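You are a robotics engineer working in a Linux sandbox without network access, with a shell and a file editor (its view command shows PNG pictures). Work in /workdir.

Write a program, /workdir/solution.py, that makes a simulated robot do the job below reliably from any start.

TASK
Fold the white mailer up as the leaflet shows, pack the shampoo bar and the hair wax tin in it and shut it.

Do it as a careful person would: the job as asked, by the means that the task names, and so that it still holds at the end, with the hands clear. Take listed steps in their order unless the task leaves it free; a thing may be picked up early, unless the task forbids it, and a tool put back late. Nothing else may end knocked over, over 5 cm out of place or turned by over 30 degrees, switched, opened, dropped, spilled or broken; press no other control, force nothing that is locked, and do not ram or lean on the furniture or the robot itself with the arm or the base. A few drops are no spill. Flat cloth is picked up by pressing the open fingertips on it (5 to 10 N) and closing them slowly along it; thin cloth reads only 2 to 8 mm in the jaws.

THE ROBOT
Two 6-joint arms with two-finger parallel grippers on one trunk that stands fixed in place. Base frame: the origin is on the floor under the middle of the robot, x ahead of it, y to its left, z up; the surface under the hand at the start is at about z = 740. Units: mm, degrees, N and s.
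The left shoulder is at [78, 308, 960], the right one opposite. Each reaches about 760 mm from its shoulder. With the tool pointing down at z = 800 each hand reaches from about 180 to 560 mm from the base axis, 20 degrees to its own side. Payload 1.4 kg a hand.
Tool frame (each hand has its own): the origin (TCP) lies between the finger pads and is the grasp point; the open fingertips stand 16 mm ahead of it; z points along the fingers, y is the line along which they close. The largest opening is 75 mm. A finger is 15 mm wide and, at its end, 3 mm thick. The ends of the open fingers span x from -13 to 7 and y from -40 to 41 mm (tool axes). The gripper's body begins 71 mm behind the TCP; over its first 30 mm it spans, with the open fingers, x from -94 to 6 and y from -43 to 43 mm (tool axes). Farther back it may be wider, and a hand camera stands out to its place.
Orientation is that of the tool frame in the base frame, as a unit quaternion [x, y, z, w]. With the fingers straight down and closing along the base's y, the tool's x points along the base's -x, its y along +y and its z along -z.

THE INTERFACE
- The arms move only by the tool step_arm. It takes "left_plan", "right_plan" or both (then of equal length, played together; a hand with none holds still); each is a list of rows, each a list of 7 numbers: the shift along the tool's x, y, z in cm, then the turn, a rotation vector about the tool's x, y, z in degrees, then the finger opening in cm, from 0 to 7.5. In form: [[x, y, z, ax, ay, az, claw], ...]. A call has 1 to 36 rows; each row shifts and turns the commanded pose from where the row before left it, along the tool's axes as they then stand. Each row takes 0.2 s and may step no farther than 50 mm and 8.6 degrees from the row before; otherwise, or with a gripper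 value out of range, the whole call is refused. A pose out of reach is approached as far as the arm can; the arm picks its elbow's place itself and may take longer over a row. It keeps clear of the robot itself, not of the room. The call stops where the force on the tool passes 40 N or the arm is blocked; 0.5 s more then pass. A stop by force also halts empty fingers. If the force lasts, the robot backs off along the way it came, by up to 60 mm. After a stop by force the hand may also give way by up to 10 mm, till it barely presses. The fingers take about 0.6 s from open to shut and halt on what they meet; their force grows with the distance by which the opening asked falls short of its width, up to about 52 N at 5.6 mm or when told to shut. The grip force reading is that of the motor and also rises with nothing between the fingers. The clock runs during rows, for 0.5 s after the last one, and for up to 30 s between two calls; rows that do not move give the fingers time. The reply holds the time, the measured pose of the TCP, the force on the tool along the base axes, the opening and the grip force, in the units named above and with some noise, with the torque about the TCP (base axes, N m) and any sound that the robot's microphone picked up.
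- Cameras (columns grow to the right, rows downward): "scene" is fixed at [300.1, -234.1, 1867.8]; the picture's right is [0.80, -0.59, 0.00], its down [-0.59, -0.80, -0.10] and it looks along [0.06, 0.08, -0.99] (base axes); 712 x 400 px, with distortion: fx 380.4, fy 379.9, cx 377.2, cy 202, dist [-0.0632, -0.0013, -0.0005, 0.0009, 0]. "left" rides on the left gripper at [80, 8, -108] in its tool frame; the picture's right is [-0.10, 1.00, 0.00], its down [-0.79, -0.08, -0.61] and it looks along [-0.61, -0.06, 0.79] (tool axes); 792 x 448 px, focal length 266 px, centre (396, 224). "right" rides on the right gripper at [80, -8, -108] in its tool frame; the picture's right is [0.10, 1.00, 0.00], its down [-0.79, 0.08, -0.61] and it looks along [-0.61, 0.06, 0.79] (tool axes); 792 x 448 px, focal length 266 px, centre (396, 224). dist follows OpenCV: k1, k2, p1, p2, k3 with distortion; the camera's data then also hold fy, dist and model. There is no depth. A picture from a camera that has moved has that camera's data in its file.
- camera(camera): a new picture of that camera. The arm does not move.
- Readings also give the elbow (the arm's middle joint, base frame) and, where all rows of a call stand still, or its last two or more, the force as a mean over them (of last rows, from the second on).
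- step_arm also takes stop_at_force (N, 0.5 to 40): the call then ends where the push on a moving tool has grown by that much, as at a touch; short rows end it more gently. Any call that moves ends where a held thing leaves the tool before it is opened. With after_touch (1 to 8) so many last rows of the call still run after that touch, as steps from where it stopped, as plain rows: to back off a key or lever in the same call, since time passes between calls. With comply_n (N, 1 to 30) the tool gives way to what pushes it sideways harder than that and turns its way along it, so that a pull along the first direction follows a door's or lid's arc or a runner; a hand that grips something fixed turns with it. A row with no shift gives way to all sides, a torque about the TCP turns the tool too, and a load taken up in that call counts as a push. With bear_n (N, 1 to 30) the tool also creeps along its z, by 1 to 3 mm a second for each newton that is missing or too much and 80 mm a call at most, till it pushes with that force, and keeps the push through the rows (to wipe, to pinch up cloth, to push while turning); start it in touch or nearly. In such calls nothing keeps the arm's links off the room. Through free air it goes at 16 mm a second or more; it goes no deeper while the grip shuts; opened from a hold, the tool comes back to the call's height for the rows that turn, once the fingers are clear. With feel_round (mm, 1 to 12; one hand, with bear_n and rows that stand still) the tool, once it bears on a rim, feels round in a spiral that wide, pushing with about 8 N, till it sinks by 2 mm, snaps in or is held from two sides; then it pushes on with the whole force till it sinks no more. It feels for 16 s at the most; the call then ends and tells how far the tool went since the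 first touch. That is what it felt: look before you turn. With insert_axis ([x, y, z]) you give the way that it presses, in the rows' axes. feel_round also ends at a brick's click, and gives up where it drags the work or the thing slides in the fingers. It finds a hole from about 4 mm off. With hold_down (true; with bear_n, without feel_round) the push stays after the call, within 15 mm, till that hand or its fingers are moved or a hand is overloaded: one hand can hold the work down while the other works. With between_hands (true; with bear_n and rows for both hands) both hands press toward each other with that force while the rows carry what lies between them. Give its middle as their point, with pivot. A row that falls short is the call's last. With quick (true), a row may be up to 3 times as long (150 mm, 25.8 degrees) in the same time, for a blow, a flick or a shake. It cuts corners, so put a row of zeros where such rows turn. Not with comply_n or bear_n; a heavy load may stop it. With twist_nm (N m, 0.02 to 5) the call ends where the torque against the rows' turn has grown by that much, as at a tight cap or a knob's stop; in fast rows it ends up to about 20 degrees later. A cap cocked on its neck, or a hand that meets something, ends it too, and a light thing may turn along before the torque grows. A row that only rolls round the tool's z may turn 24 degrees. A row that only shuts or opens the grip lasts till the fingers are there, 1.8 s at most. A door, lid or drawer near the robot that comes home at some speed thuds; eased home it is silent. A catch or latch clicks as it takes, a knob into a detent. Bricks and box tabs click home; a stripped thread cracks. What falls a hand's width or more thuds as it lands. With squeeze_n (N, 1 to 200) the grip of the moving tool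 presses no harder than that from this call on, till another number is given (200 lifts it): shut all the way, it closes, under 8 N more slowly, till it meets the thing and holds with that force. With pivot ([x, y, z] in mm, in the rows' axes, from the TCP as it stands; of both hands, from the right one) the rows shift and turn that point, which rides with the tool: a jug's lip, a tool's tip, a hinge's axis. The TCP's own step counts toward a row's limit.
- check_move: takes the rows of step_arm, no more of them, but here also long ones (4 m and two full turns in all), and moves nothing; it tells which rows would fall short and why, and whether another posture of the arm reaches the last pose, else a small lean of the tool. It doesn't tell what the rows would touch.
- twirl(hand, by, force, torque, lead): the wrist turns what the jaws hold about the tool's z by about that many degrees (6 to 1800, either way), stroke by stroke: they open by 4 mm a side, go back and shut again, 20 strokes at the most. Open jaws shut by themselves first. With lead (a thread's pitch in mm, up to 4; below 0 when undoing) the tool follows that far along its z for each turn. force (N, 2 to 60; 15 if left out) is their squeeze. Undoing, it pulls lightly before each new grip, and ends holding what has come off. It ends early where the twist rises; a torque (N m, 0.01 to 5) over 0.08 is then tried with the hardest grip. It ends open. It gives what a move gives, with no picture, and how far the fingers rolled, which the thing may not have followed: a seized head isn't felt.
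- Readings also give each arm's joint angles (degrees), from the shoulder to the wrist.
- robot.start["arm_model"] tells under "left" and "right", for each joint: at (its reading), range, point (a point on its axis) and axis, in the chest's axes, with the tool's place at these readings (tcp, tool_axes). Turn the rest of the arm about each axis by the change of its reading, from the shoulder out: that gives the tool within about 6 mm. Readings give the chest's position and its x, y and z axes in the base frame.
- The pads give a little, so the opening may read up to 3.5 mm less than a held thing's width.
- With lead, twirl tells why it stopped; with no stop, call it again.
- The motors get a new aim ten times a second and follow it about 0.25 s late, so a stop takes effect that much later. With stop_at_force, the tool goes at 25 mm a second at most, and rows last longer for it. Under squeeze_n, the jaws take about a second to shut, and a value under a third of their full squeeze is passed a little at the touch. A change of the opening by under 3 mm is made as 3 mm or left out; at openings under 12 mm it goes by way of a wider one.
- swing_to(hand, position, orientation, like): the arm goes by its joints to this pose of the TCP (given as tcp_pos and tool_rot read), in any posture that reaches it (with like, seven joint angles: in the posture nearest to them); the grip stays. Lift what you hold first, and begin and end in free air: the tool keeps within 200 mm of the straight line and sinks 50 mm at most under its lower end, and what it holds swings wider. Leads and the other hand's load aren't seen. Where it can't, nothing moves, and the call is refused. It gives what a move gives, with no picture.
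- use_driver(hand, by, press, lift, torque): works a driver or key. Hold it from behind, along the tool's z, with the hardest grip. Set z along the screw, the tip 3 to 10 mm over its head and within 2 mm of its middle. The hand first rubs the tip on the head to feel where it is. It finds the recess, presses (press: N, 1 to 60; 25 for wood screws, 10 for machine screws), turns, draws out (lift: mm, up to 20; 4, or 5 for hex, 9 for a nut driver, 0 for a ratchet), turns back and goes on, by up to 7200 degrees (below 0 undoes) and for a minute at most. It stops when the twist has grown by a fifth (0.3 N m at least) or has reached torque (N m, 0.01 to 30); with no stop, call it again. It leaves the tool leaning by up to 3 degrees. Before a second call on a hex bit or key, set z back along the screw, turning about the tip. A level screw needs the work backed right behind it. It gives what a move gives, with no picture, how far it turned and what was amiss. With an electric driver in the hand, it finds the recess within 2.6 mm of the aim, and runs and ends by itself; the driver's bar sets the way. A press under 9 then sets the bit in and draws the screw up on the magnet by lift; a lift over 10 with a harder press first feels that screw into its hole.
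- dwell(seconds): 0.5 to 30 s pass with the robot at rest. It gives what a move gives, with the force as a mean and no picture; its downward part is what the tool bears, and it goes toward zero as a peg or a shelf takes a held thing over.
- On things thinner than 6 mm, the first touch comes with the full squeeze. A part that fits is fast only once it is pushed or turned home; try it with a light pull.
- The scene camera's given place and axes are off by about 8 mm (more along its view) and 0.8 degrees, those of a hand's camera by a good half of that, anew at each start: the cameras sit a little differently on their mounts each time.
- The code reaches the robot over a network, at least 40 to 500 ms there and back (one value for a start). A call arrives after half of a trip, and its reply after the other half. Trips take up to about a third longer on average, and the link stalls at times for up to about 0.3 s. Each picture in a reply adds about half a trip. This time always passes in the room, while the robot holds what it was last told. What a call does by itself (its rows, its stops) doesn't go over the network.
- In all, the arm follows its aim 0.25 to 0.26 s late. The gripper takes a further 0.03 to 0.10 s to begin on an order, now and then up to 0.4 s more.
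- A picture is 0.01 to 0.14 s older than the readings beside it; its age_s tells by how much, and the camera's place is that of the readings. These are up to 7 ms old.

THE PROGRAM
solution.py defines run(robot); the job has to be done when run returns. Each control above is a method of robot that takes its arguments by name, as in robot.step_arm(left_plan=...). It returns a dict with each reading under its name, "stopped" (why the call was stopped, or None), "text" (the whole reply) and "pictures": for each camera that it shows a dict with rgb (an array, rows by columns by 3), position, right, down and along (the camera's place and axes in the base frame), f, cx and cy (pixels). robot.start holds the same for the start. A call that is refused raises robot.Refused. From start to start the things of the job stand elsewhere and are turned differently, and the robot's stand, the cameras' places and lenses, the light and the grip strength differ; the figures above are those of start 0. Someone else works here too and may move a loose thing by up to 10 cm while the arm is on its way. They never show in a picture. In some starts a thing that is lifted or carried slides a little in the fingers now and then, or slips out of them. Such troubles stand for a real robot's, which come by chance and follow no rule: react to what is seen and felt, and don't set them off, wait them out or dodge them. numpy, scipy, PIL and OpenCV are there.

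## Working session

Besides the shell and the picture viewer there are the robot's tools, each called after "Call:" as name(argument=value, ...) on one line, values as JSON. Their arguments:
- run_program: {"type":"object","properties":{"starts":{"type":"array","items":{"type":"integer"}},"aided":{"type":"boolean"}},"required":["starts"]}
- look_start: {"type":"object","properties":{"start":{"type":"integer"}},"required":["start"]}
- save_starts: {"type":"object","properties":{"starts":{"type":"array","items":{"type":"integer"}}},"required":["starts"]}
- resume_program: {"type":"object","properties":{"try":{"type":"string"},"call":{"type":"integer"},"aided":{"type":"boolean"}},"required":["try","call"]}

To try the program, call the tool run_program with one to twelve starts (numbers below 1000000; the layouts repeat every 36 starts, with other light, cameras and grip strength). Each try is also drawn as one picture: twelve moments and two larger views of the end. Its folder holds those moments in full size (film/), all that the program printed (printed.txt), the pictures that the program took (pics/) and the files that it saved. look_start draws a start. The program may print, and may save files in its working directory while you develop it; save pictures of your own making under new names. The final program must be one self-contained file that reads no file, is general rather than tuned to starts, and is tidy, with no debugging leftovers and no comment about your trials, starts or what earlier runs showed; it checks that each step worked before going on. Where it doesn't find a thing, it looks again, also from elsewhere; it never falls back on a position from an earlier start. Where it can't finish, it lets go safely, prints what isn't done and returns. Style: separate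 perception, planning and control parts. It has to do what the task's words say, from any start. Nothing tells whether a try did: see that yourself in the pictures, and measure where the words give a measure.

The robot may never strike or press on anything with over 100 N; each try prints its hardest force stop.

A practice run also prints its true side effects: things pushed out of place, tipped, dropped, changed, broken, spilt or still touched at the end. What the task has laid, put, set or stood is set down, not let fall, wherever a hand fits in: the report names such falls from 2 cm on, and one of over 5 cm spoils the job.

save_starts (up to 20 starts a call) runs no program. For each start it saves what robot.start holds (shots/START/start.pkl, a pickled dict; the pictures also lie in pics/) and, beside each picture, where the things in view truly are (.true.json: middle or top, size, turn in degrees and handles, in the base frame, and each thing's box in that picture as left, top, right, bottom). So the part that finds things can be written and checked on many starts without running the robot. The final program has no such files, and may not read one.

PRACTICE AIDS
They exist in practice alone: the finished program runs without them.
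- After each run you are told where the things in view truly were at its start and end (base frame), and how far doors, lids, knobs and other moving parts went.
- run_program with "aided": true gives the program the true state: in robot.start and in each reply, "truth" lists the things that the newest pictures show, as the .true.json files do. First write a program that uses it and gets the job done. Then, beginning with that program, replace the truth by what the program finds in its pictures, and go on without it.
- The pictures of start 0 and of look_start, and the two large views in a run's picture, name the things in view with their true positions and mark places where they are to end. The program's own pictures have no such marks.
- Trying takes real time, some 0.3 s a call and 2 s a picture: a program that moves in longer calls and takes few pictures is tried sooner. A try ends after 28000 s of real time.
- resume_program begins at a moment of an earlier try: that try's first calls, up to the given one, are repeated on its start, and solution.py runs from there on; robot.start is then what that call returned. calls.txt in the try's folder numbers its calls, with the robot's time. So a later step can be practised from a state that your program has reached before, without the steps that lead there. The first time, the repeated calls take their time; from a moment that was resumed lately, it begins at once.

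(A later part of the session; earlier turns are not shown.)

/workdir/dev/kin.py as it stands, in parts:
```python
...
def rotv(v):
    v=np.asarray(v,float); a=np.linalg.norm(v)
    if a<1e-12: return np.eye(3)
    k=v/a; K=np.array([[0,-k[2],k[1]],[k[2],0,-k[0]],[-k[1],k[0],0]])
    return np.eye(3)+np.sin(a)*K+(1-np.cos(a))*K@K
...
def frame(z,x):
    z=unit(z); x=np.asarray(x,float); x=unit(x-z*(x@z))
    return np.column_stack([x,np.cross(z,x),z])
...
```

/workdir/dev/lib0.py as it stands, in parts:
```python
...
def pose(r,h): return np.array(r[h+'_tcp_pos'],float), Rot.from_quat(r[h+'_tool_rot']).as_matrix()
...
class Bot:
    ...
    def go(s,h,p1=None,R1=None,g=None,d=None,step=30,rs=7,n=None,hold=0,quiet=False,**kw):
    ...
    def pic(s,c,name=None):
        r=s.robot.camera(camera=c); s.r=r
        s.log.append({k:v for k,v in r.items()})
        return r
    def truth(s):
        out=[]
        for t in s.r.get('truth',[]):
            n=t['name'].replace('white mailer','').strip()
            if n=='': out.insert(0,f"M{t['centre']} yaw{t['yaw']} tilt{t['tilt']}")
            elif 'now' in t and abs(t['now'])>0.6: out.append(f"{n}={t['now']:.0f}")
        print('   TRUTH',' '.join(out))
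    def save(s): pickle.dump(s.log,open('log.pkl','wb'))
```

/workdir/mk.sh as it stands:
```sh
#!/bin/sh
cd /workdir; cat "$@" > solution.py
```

View /workdir/tmp/a.png

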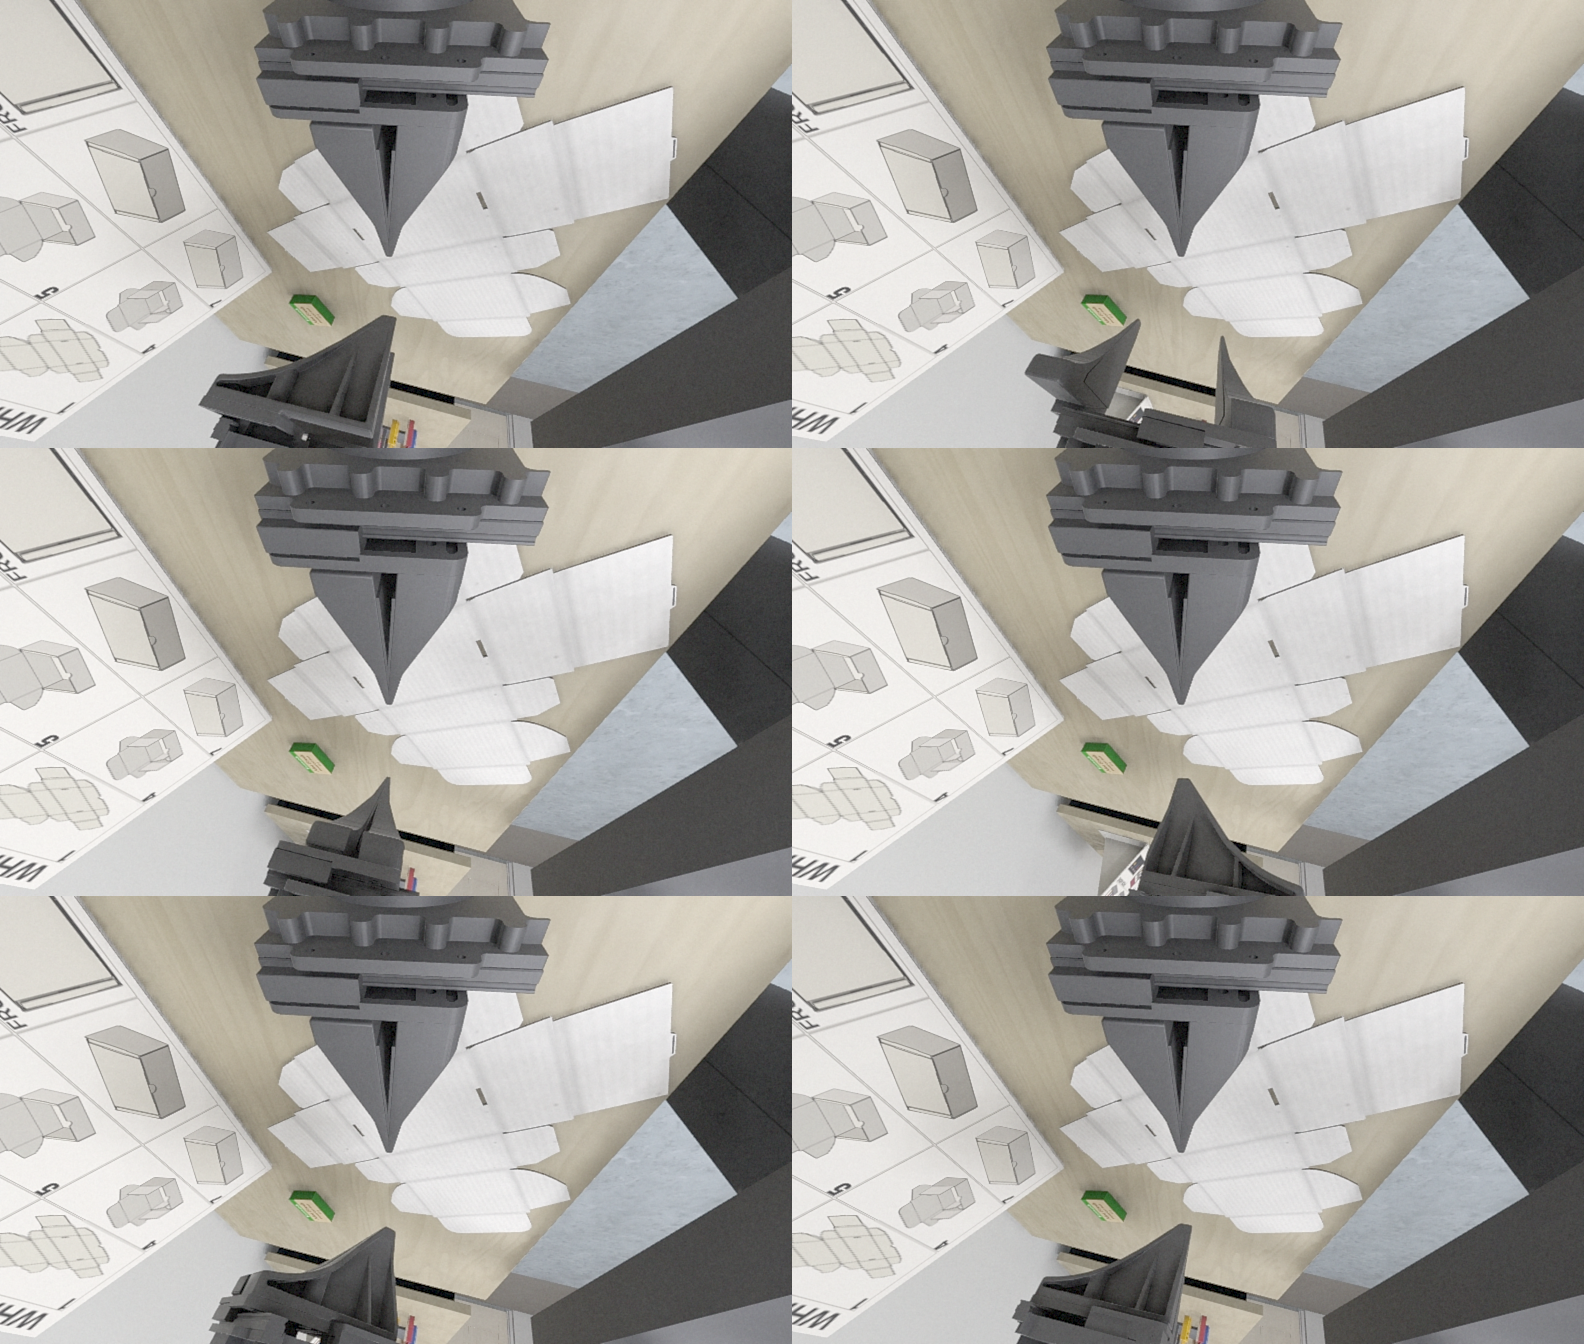

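View /workdir/tmp/b.png

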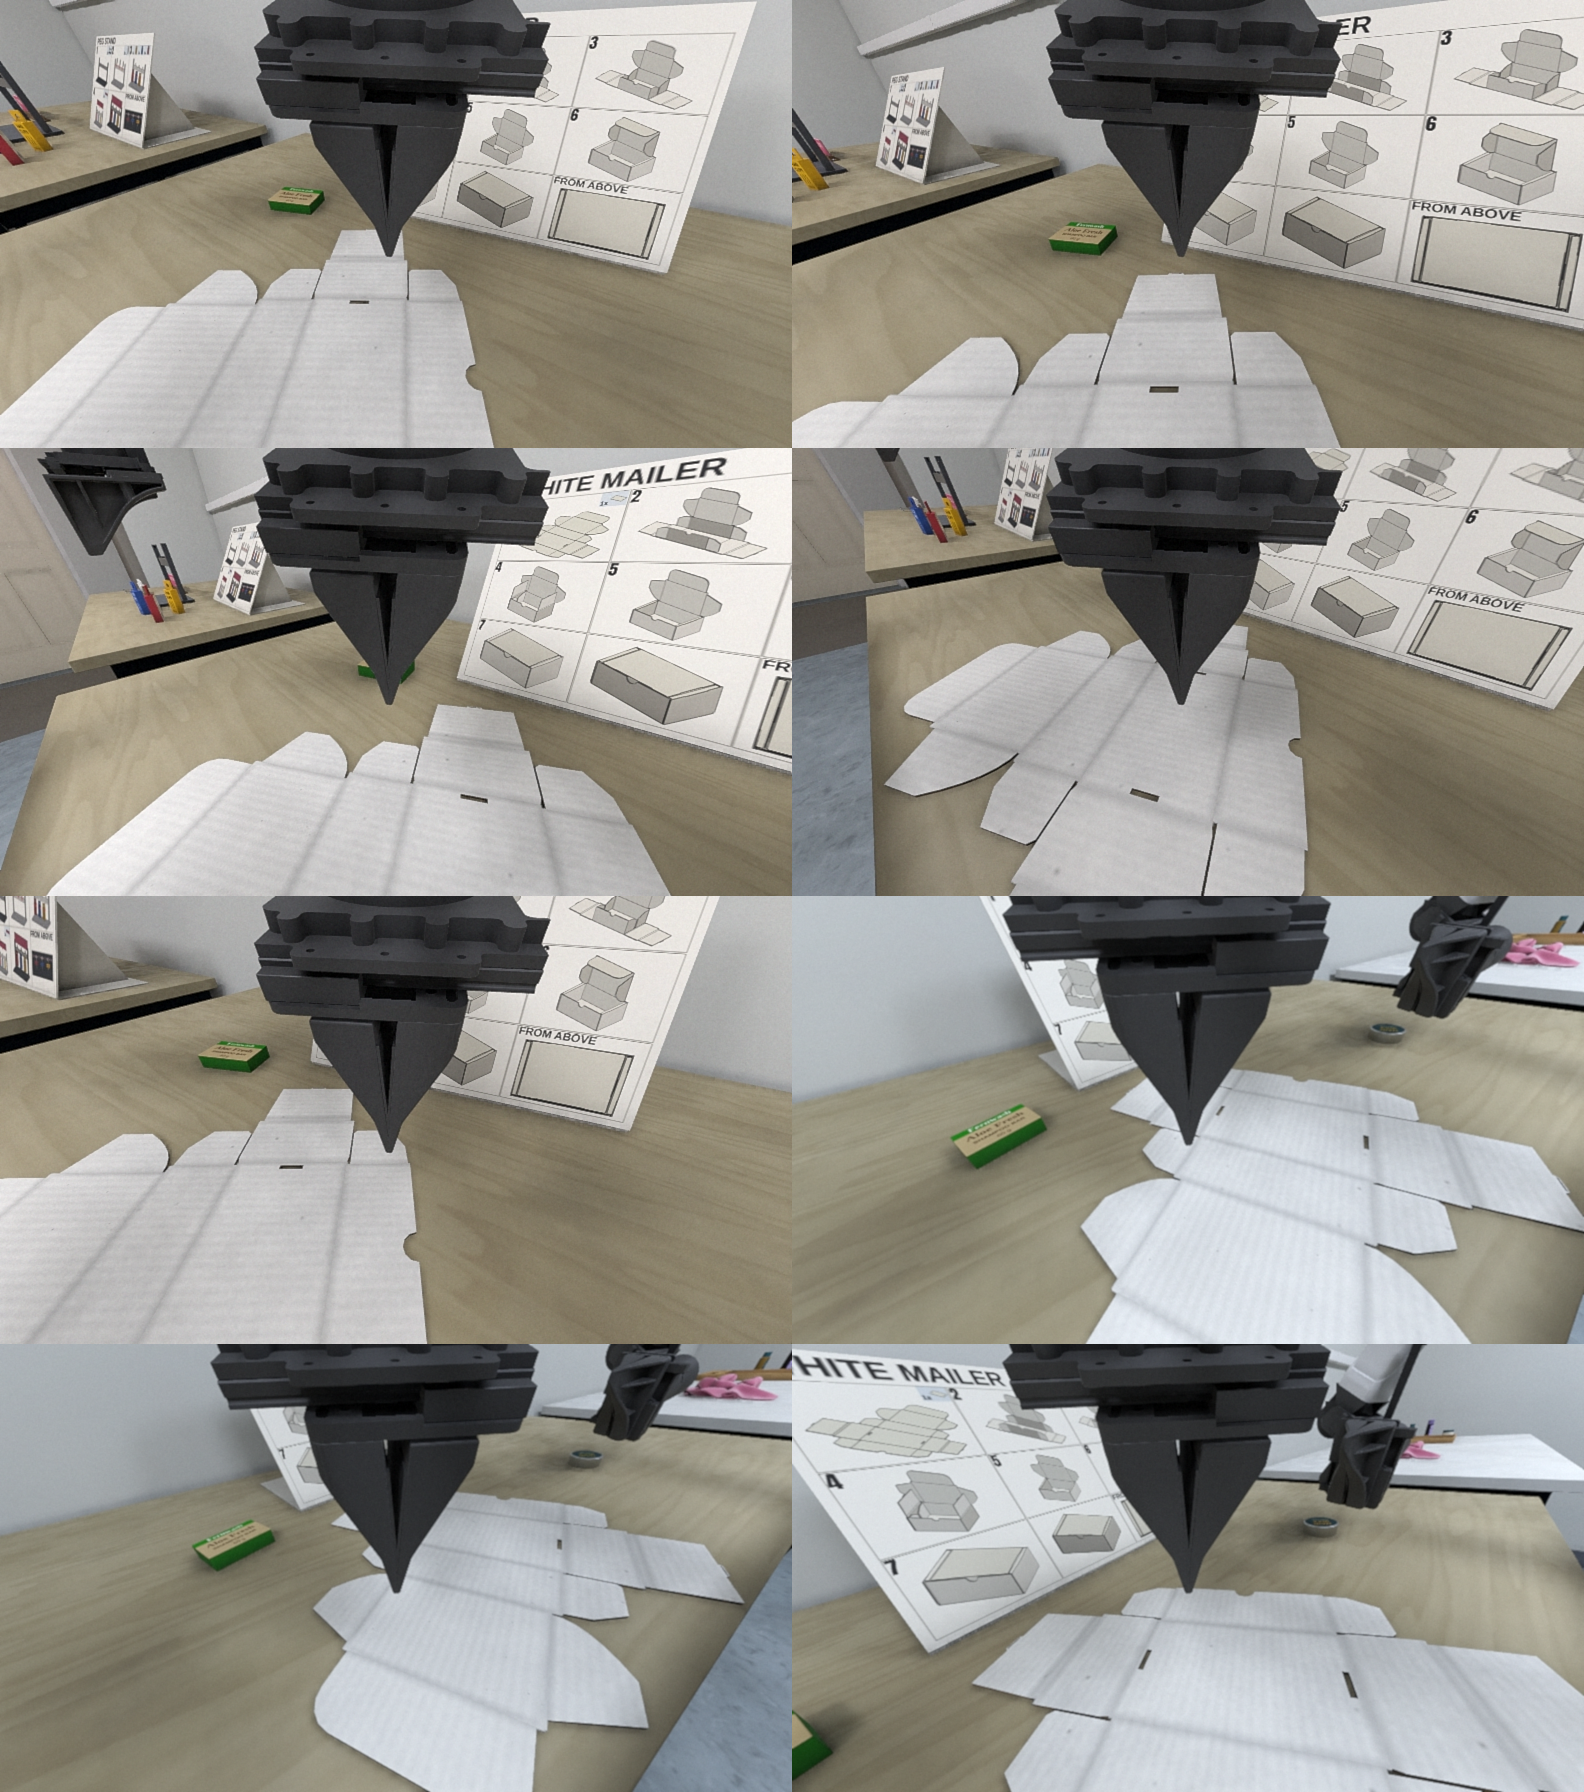

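```bash
cd /workdir; cat > tmp/t.py <<'EOF'
import json,numpy as np
from scipy.optimize import least_squares
obs=[];P0=[]
for s in range(36):
    th={}
    for c in ['scene','left','right']:
        for t in json.load(open(f'shots/{s}/pics/000_{c}.true.json'))['things']: th[t['name']]=t
    m=th['white mailer']; P0.append([*m['centre'][:2],np.radians(m['yaw'])])
    obs.append((s,'base',m['centre'][:2]))
    for n,t in th.items():
        if 'pivot' in t:
            n=n[13:]
            obs.append((s,n+' pivot',t['pivot'][:2])); obs.append((s,n+' centre',t['centre'][:2]))
            if 'handles' in t: obs.append((s,n+' handle',t['handles'][0][:2]))
        if 'inside' in n and 'top' in t: obs.append((s,'inside',t['top'][:2]))
names=sorted({o[1] for o in obs}); P0=np.array(P0)
si=np.array([o[0] for o in obs]); ni=np.array([names.index(o[1]) for o in obs]); X=np.array([o[2] for o in obs])
def loc(P):
    d=X-P[si,:2]; c,s=np.cos(P[si,2]),np.sin(P[si,2]); return np.c_[c*d[:,0]+s*d[:,1],-s*d[:,0]+c*d[:,1]]
def res(p):
    P=p.reshape(-1,3); L=loc(P); M=np.array([L[ni==i].mean(0) for i in range(len(names))])
    return np.r_[(L-M[ni]).ravel(),(P[:,:2]-P0[:,:2]).ravel(),57*(P[:,2]-P0[:,2])]
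r=least_squares(res,P0.ravel()); P=r.x.reshape(-1,3); L=loc(P)
for i,n in enumerate(names): print(n,L[ni==i].mean(0).round(1),(ni==i).sum(),L[ni==i].std(0).round(1))
np.save('tmp/poses.npy',P); print(P[25],np.degrees(P[25,2]))
EOF
python3 tmp/t.py
```

```text
back wall centre [ 0.  82.1] 31 [0.3 0.2]
back wall pivot [ 0.  51.5] 31 [0.3 0.3]
base [ 0. -0.] 36 [0.2 0.3]
front wall centre [  0.1 -81.7] 29 [0.3 0.2]
front wall pivot [  0.1 -51.5] 29 [0.3 0.3]
inside [0.1 4.1] 36 [0.2 0.3]
left back ear centre [-102.5   80.6] 26 [0.3 0.3]
left back ear handle [-119.3   76.6] 26 [0.3 0.3]
left back ear pivot [-79.8  82.8] 26 [0.3 0.3]
left front ear centre [-102.4  -80.5] 24 [0.3 0.2]
left front ear handle [-119.4  -76.8] 24 [0.3 0.3]
left front ear pivot [-79.9 -82.6] 24 [0.2 0.2]
left inner wall centre [-1.807e+02 -1.000e-01] 21 [0.2 0.2]
left inner wall handle [-203.2    0. ] 21 [0.3 0.3]
left inner wall pivot [-151.1    0. ] 21 [0.3 0.3]
left lid wing centre [-94.2 162.5] 21 [0.3 0.3]
left lid wing handle [-115.9  172.4] 21 [0.3 0.3]
left lid wing pivot [-72.  160.8] 21 [0.3 0.2]
left outer wall centre [-1.14e+02  1.00e-01] 26 [0.3 0.2]
left outer wall pivot [-83.3   0. ] 26 [0.3 0.2]
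left wall top centre [-147.7   -0. ] 24 [0.3 0.3]
left wall top pivot [-1.443e+02  1.000e-01] 24 [0.2 0.2]
lid centre [1.000e-01 1.623e+02] 27 [0.3 0.2]
lid pivot [1.000e-01 1.125e+02] 27 [0.3 0.3]
right back ear centre [102.6  80.5] 27 [0.3 0.2]
right back ear handle [119.5  76.7] 27 [0.3 0.3]
right back ear pivot [79.9 82.7] 27 [0.3 0.2]
right front ear centre [102.5 -80.5] 27 [0.3 0.3]
right front ear handle [119.5 -76.7] 27 [0.3 0.3]
right front ear pivot [ 80.  -82.7] 27 [0.2 0.3]
right inner wall centre [180.9   0. ] 24 [0.3 0.3]
right inner wall handle [203.2   0. ] 24 [0.3 0.3]
right inner wall pivot [1.511e+02 1.000e-01] 24 [0.2 0.3]
right lid wing centre [ 94.4 162.5] 21 [0.2 0.3]
right lid wing handle [116.1 172.4] 21 [0.2 0.3]
right lid wing pivot [ 72.2 160.8] 21 [0.3 0.4]
right outer wall centre [114.1  -0. ] 30 [0.3 0.3]
right outer wall pivot [83.2  0. ] 30 [0.3 0.3]
right wall top centre [148.  -0.] 23 [0.3 0.3]
right wall top pivot [ 1.444e+02 -1.000e-01] 23 [0.3 0.3]
tuck flap centre [1.00e-01 2.39e+02] 15 [0.2 0.2]
tuck flap handle [1.000e-01 2.582e+02] 15 [0.3 0.3]
tuck flap pivot [  0. 212.] 15 [0.3 0.3]
[419.7934919   -4.70711122   0.52505767] 30.08358838120759
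```

```bash
cd /workdir; cat > dev/viz.py <<'EOF'
import numpy as np, cv2, json
def loadpic(f):
    c=json.load(open(f[:-4]+'.json')); c['rgb']=cv2.imread(f)[:,:,::-1].copy()
    for k in('position','right','down','along'): c[k]=np.array(c[k])
    return c
def proj(c,X):
    R=np.array([c['right'],c['down'],c['along']]); Y=(X-c['position'])@R.T
    x=Y[...,0]/Y[...,2]; y=Y[...,1]/Y[...,2]
    if 'dist' in c:
        k1,k2,p1,p2,k3=c['dist']; r2=x*x+y*y; s=1+r2*(k1+r2*(k2+r2*k3))
        x,y=x*s+2*p1*x*y+p2*(r2+2*x*x), y*s+p1*(r2+2*y*y)+2*p2*x*y
    return np.stack([c['f']*x+c['cx'],c.get('fy',c['f'])*y+c['cy']],-1)
def rectify(c,pose,xr=(-230,230),yr=(-130,280),s=2,z=742.5):
    xs=np.arange(xr[0],xr[1],1/s); ys=np.arange(yr[1],yr[0],-1/s)
    X,Y=np.meshgrid(xs,ys); co,si=np.cos(pose[2]),np.sin(pose[2])
    W=np.stack([pose[0]+co*X-si*Y,pose[1]+si*X+co*Y,np.full_like(X,z)],-1)
    uv=proj(c,W).astype(np.float32)
    return cv2.remap(c['rgb'],uv[...,0],uv[...,1],cv2.INTER_CUBIC)
EOF
cat > tmp/t.py <<'EOF'
import sys; sys.path.insert(0,'dev')
from viz import *
P=np.load('tmp/poses.npy')
ims=[]
for f in ['runs/005_start25/pics/017_right.png','runs/005_start25/pics/011_right.png','runs/005_start25/pics/008_right.png','runs/005_start25/pics/034_left.png']:
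    c=loadpic(f); im=rectify(c,P[25])
    for x in range(-200,201,50): cv2.line(im,((x+230)*2,0),((x+230)*2,2000),(255,0,0),1)
    for y in range(-100,281,50): cv2.line(im,(0,(280-y)*2),(2000,(280-y)*2),(255,0,0),1)
    ims.append(im[:,:,::-1])
cv2.imwrite('tmp/a.png',np.vstack([np.hstack(ims[:2]),np.hstack(ims[2:])]))
EOF
python3 tmp/t.py
```

```text
(no output)
```

View /workdir/tmp/a.png

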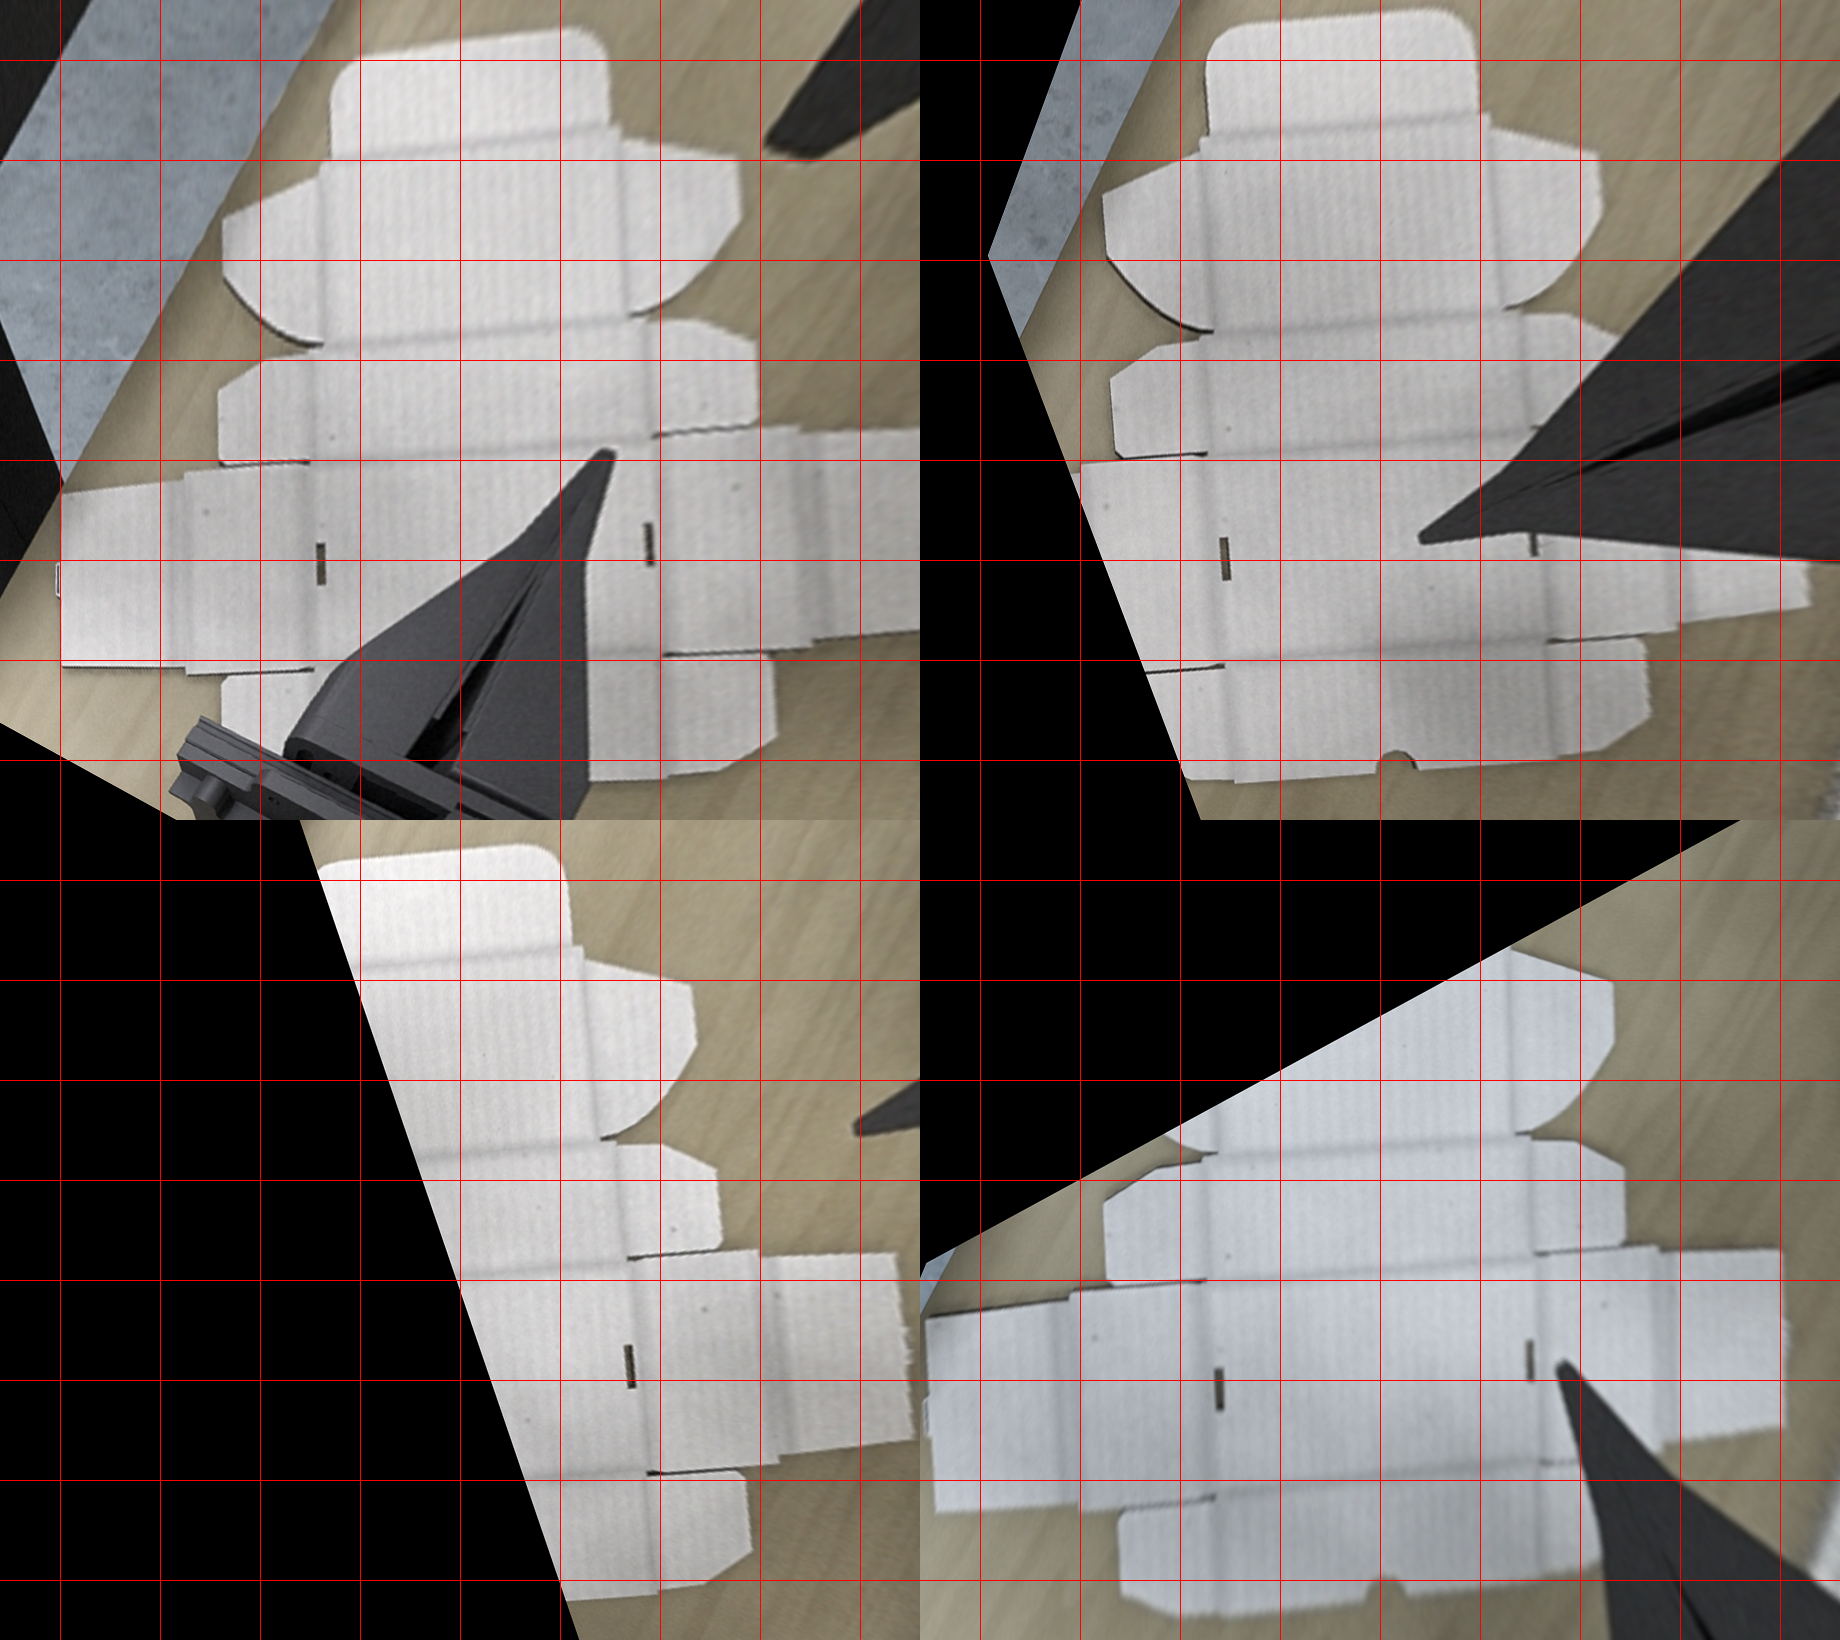

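```bash
cd /workdir; cat > tmp/t.py <<'EOF'
import sys; sys.path.insert(0,'dev')
from viz import *
from kin import *
from scipy.optimize import least_squares
P=np.load('tmp/poses.npy')[25]
def W(x,y,z=742.5):
    co,si=np.cos(P[2]),np.sin(P[2]); return np.array([P[0]+co*x-si*y,P[1]+si*x+co*y,z])
def adj(c,v):
    d=dict(c); R=rotv(v[:3]); d['position']=c['position']+v[3:6]
    for k in('right','down','along'): d[k]=R@c[k]
    return d
data={'runs/005_start25/pics/017_right.png':(0,0,[((620,127),(72.1,212)),((185,473),(-144.3,51.5)),((186,674),(-144.3,-51.5)),((799,425),(144.3,51.5)),((812,647),(144.3,-51.5)),((668,779),(80,-112)),((321,564),(-76.5,0)),((649,544),(76.5,0))]),
'runs/005_start25/pics/034_left.png':(920,820,[((1071,1291),(-144.3,51.5)),((1659,1246),(144.3,51.5)),((1219,1389),(-76.5,0)),((1530,1361),(76.5,0)),((1531,1135),(80,112.5)),((1079,1508),(-144.3,-51.5))])}
ims=[]
for f,(ox,oy,pts) in data.items():
    c=loadpic(f)
    uv=np.array([proj(c,W((p[0]-ox)/2-230,280-(p[1]-oy)/2)) for p,_ in pts]); X=np.array([W(*m) for _,m in pts])
    r=least_squares(lambda v:(proj(adj(c,v),X)-uv).ravel(),np.zeros(6),x_scale=[.01]*3+[1]*3)
    print(np.degrees(r.x[:3]).round(2),r.x[3:].round(1),r.fun.round(1))
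    im=rectify(adj(c,r.x),P,s=4,xr=(-220,220),yr=(-120,280)).copy()
    im=np.clip((im.astype(float)-90)*2,0,255).astype('uint8')
    ov=im.copy()
    for x in range(-220,221,10): cv2.line(ov,((x+220)*4,0),((x+220)*4,2000),(255,0,0) if x%50==0 else (0,0,255),1)
    for y in range(-120,281,10): cv2.line(ov,(0,(280-y)*4),(2000,(280-y)*4),(255,0,0) if y%50==0 else (0,0,255),1)
    ims.append(cv2.addWeighted(im,0.7,ov,0.3,0)[:,:,::-1])
cv2.imwrite('tmp/a.png',ims[0]);cv2.imwrite('tmp/b.png',ims[1])
EOF
python3 tmp/t.py
```

```text
[-0.41  4.15 -0.75] [ 5.9  0.4 -1.5] [-0.4 -0.6 -0.5  0.7  0.1 -0.9  0.7  0.7 -0.5 -0.5  0.2  0.2  0.1  0.3
  0.3  0.3]
[ 1.13 -2.52 -1.99] [ 2.7 -6.  -7.6] [-0.2  0.2 -0.5  0.5  0.5 -0.4  0.4  0.  -0.  -0.3 -0.1  0. ]
```

View /workdir/tmp/a.png

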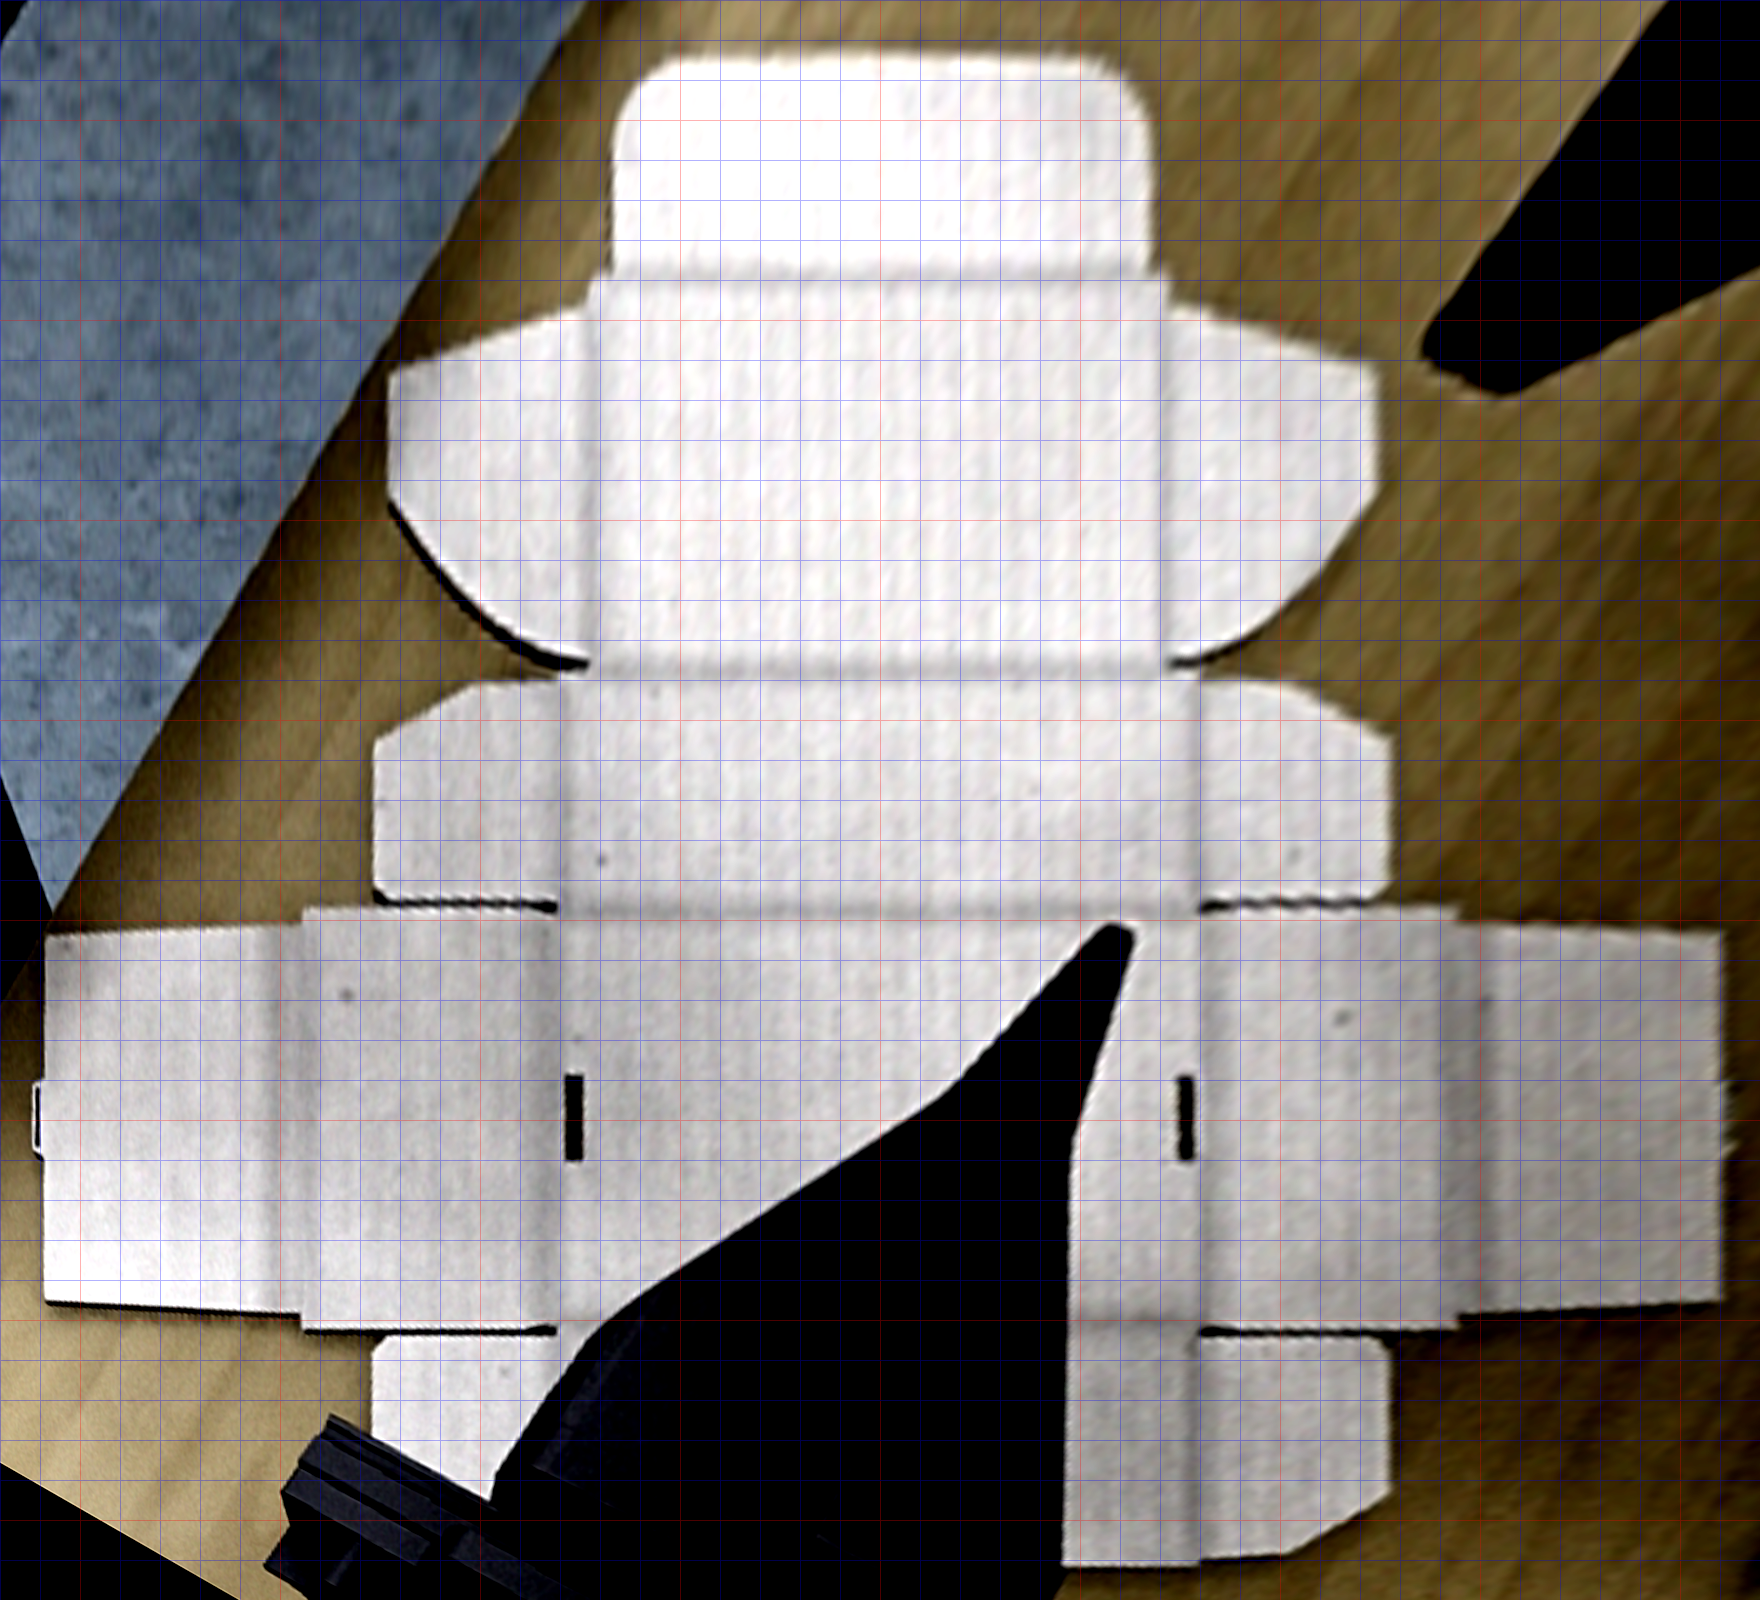

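```bash
cd /workdir; cat > dev/e2.py <<'EOF'
def run(robot):
    b=Bot(robot)
    yaw=np.radians(30.08); RM=rotv([0,0,yaw]); O=np.array([419.8,-4.7,740])
    M=lambda x,y,z: O+RM@np.array([x,y,z],float)
    V=lambda x,y,z: RM@np.array([x,y,z],float)
    def tip(p,R,y=0): return p-R@np.array([0,y,16.])
    RL=frame([0.25,-0.25,-1],[-1,1,0])
    b.go('left',tip(M(-10,25,80),RL),RL,g=0)
    b.go('left',tip(M(-10,25,20),RL),RL)
    for z in (14,10,6,2,-2,-6,-10):
        b.go('left',tip(M(-10,25,z),RL),RL,hold=2)
    b.pic('left')
    a=np.radians(35)
    RR=frame(V(0.2,np.sin(a),-np.cos(a)),V(-1,0,0))
    print(RR.round(2))
    yy=-37.5*np.sign(RR[2,1])
    b.go('right',tip(M(-30,-135,80),RR,yy),RR)
    b.go('right',tip(M(-30,-135,20),RR,yy),RR)
    for z in (14,10,6,2,-2,-6,-10):
        b.go('right',tip(M(-30,-135,z),RR,yy),RR,hold=2)
    b.pic('right');b.pic('left');b.pic('scene')
    b.save()
EOF
./mk.sh dev/kin.py dev/lib0.py dev/e2.py
```

```text
(no output)
```

Call:
run_program(starts=[25], aided=true)

```text
start 25: the program ran to its end; ended at 30 s after 22 calls; force stops 0; side effects: order box is still touched; picture: runs/006_start25/film.png
truly, at the start (base frame, mm): white mailer middle [420.0, -5.0, 741.0], turned 30.0 degrees; shampoo bar middle [601.0, 261.0, 750.0], turned -72.0 degrees; white mailer inside top [418.0, -1.0, 743.0], turned 30.0 degrees; hair wax tin middle [477.0, -329.0, 749.0], turned 31.0 degrees; white mailer tuck flap middle [300.0, 202.0, 741.0], turned to -0.0 degrees (shut 90.0, open 0.0); white mailer right lid wing middle [420.0, 183.0, 741.0], turned to 0.0 degrees (shut 90.0, open 0.0); white mailer lid middle [338.0, 136.0, 741.0], turned to -0.0 degrees (shut 90.0, open 0.0)
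truly, at the end (base frame, mm): white mailer middle [420.0, -5.0, 741.0], turned 30.0 degrees; shampoo bar middle [601.0, 261.0, 750.0], turned -72.0 degrees; white mailer inside top [418.0, -1.0, 743.0], turned 30.0 degrees; hair wax tin middle [477.0, -329.0, 749.0], turned 31.0 degrees; white mailer back wall middle [379.0, 66.0, 741.0], turned to 0.0 degrees (shut 90.0, open 0.0); white mailer front wall middle [461.0, -76.0, 741.0], turned to -0.0 degrees (shut 90.0, open 0.0); white mailer left front ear middle [372.0, -126.0, 741.0], turned to -0.0 degrees (shut 90.0, open 0.0); white mailer left back ear middle [291.0, 14.0, 741.0], turned to 0.0 degrees (shut 90.0, open 0.0); white mailer left outer wall middle [321.0, -62.0, 741.0], turned to 0.0 degrees (shut 90.0, open 0.0); white mailer right back ear middle [468.0, 116.0, 741.0], turned to 0.0 degrees (shut 90.0, open 0.0); white mailer right outer wall middle [519.0, 52.0, 741.0], turned to 0.0 degrees (shut 90.0, open 0.0); white mailer lid middle [338.0, 136.0, 741.0], turned to -0.0 degrees (shut 90.0, open 0.0); white mailer left wall top middle [292.0, -79.0, 741.0], turned to -0.0 degrees (shut 90.0, open 0.0); white mailer right front ear middle [549.0, -23.0, 741.0], turned to -0.0 degrees (shut 90.0, open 0.0); white mailer left lid wing middle [257.0, 89.0, 741.0], turned to 0.0 degrees (shut 90.0, open 0.0); white mailer right wall top middle [548.0, 69.0, 741.0], turned to -0.0 degrees (shut 90.0, open 0.0)
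truly, parts that move: white mailer tuck flap turns from 90 (shut) to 0 (open) degrees: -0 at the start, -0 to -0 on the way, -0 at the end; white mailer right lid wing turns from 90 (shut) to 0 (open) degrees: 0 at the start, 0 to 0 on the way, 0 at the end; white mailer lid turns from 90 (shut) to 0 (open) degrees: -0 at the start, -0 to -0 on the way, -0 at the end; white mailer back wall turns from 90 (shut) to 0 (open) degrees: -0 at the start, -0 to -0 on the way, 0 at the end; white mailer left back ear turns from 90 (shut) to 0 (open) degrees: 0 at the start, 0 to 0 on the way, 0 at the end; white mailer left outer wall turns from 90 (shut) to 0 (open) degrees: -0 at the start, -0 to -0 on the way, 0 at the end; white mailer front wall turns from 90 (shut) to 0 (open) degrees: 0 at the start, 0 to 0 on the way, -0 at the end; white mailer right back ear turns from 90 (shut) to 0 (open) degrees: 0 at the start, 0 to 0 on the way, 0 at the end
t=4.3 left cmd [394.8  15.7 835.1] err [-2.7  3.4  0.8] [0.  0.3 0.1] F [-2.6, 2.8, 0.7] w 0.0 
t=5.4 left cmd [394.8  15.7 775.1] err [0.3 0.  3.4] [-0.3 -0.1  0.1] F [0.4, 0.3, 0.9] w 0.0 
t=6.7 left cmd [394.8  15.7 769.1] err [0.4 0.  3. ] [-0.3 -0.1  0.1] F [0.8, 0.0, 1.8] w 0.0 
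t=8.1 left cmd [394.8  15.7 765.1] err [-0.  -0.1  2.7] [-0.3 -0.1  0.1] F [0.1, 1.4, 1.1] w 0.0 
t=9.4 left cmd [394.8  15.7 761.1] err [-0.4  0.   2.5] [-0.2 -0.   0.1] F [-0.5, 1.0, 0.4] w 0.0 
t=10.7 left cmd [394.8  15.7 757.1] err [ 0.4 -0.8  2. ] [-0.3 -0.1  0.1] F [0.1, 0.2, 0.8] w 0.0 
t=12.0 left cmd [394.8  15.7 753.1] err [ 0.6 -0.9  5.2] [-0.3 -0.1  0.1] F [-0.1, 0.8, 2.3] w 0.0 
t=13.4 left cmd [394.8  15.7 749.1] err [ 0.6 -0.9  9. ] [-0.4 -0.2  0.1] F [0.7, 1.2, 3.9] w 0.0 
t=14.7 left cmd [394.8  15.7 745.1] err [ 0.7 -0.9 12.7] [-0.4 -0.2  0.1] F [-1.0, 1.0, 6.5] w 0.0 
[[-0.9  -0.41 -0.11]
 [-0.39  0.71  0.58]
 [-0.16  0.57 -0.8 ]]
t=18.8 right cmd [ 447.9 -119.3  854.4] err [-0.2 -4.2 -0.3] [-0.4 -0.2 -0.1] F [-10.0, -1.2, -1.3] w 75.1 
t=19.9 right cmd [ 447.9 -119.3  794.4] err [ 1.4 -2.   2.5] [-0.3 -0.5  0.1] F [-0.4, 0.0, 2.5] w 75.1 
t=21.2 right cmd [ 447.9 -119.3  788.4] err [ 1.2 -2.4  2.5] [-0.4 -0.4  0. ] F [0.2, -0.7, 0.2] w 75.1 
t=22.6 right cmd [ 447.9 -119.3  784.4] err [ 1.7 -1.9  2. ] [-0.4 -0.4  0. ] F [-0.1, -0.2, 0.7] w 75.1 
t=23.9 right cmd [ 447.9 -119.3  780.4] err [ 1.6 -1.8  3. ] [-0.3 -0.6  0.1] F [0.7, -0.9, 0.1] w 75.1 
t=25.2 right cmd [ 447.9 -119.3  776.4] err [ 1.3 -1.6  1.7] [-0.3 -0.3  0. ] F [0.1, -0.3, 1.6] w 75.1 
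t=26.6 right cmd [ 447.9 -119.3  772.4] err [ 1.9 -1.6  3.4] [-0.4 -0.5  0.1] F [-0.1, 0.5, 2.0] w 74.9 
t=27.9 right cmd [ 447.9 -119.3  768.4] err [ 2.  -1.6  7.2] [-0.3 -0.4  0.2] F [1.0, -0.6, 2.2] w 74.9 
t=29.2 right cmd [ 447.9 -119.3  764.4] err [ 2.1 -1.9 10.9] [-0.3 -0.4  0. ] F [-3.1, -1.5, 4.0] w 74.9
```

```bash
cd /workdir; cat > dev/e2.py <<'EOF'
def run(robot):
    import os
    print(os.getcwd(), os.path.exists('/workdir/dev/kin.py'))
    b=Bot(robot)
    yaw=np.radians(30.08); RM=rotv([0,0,yaw]); O=np.array([419.8,-4.7,740])
    M=lambda x,y,z: O+RM@np.array([x,y,z],float)
    V=lambda x,y,z: RM@np.array([x,y,z],float)
    def tip(p,R,y=0): return p-R@np.array([0,y,16.])
    def tipnow(h,y=0):
        p,R=pose(b.r,h); print('   tip',(RM.T@(p+R@np.array([0,y,16.])-O)).round(1))
    RL=frame([0.25,-0.25,-1],[-1,1,0])
    b.go('left',tip(M(-10,25,80),RL),RL,g=0)
    b.go('left',tip(M(-10,25,-25),RL),RL,step=8)
    a=np.radians(40)
    RR=frame(V(0.0,np.sin(a),-np.cos(a)),V(-1,0,0))
    yy=-37.5*np.sign(RR[2,1])
    b.go('right',tip(M(-30,-135,80),RR,yy),RR)
    b.go('right',tip(M(-30,-135,-7),RR,yy),RR,step=8)
    b.pic('right');b.pic('left')
    for y,z in [(-125,-7),(-118,-7),(-112,-7),(-106,-7),(-100,-6),(-98,-2),(-98,2),(-98,6),(-96,10),(-92,16),(-85,22),(-75,28),(-65,32),(-55,34),(-45,34)]:
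        b.go('right',tip(M(-30,y,z),RR,yy),RR,n=2);tipnow('right',yy); b.truth()
        if y in(-100,-92,-65):b.pic('left')
    b.pic('right');b.pic('left')
    b.go('right',tip(M(-30,-135,34),RR,yy),RR,step=8);b.truth()
    b.r=robot.dwell(seconds=3);b.truth()
    b.r=robot.dwell(seconds=10);b.truth()
    b.pic('scene')
    b.save()
EOF
./mk.sh dev/kin.py dev/lib0.py dev/e2.py
```

```text
(no output)
```

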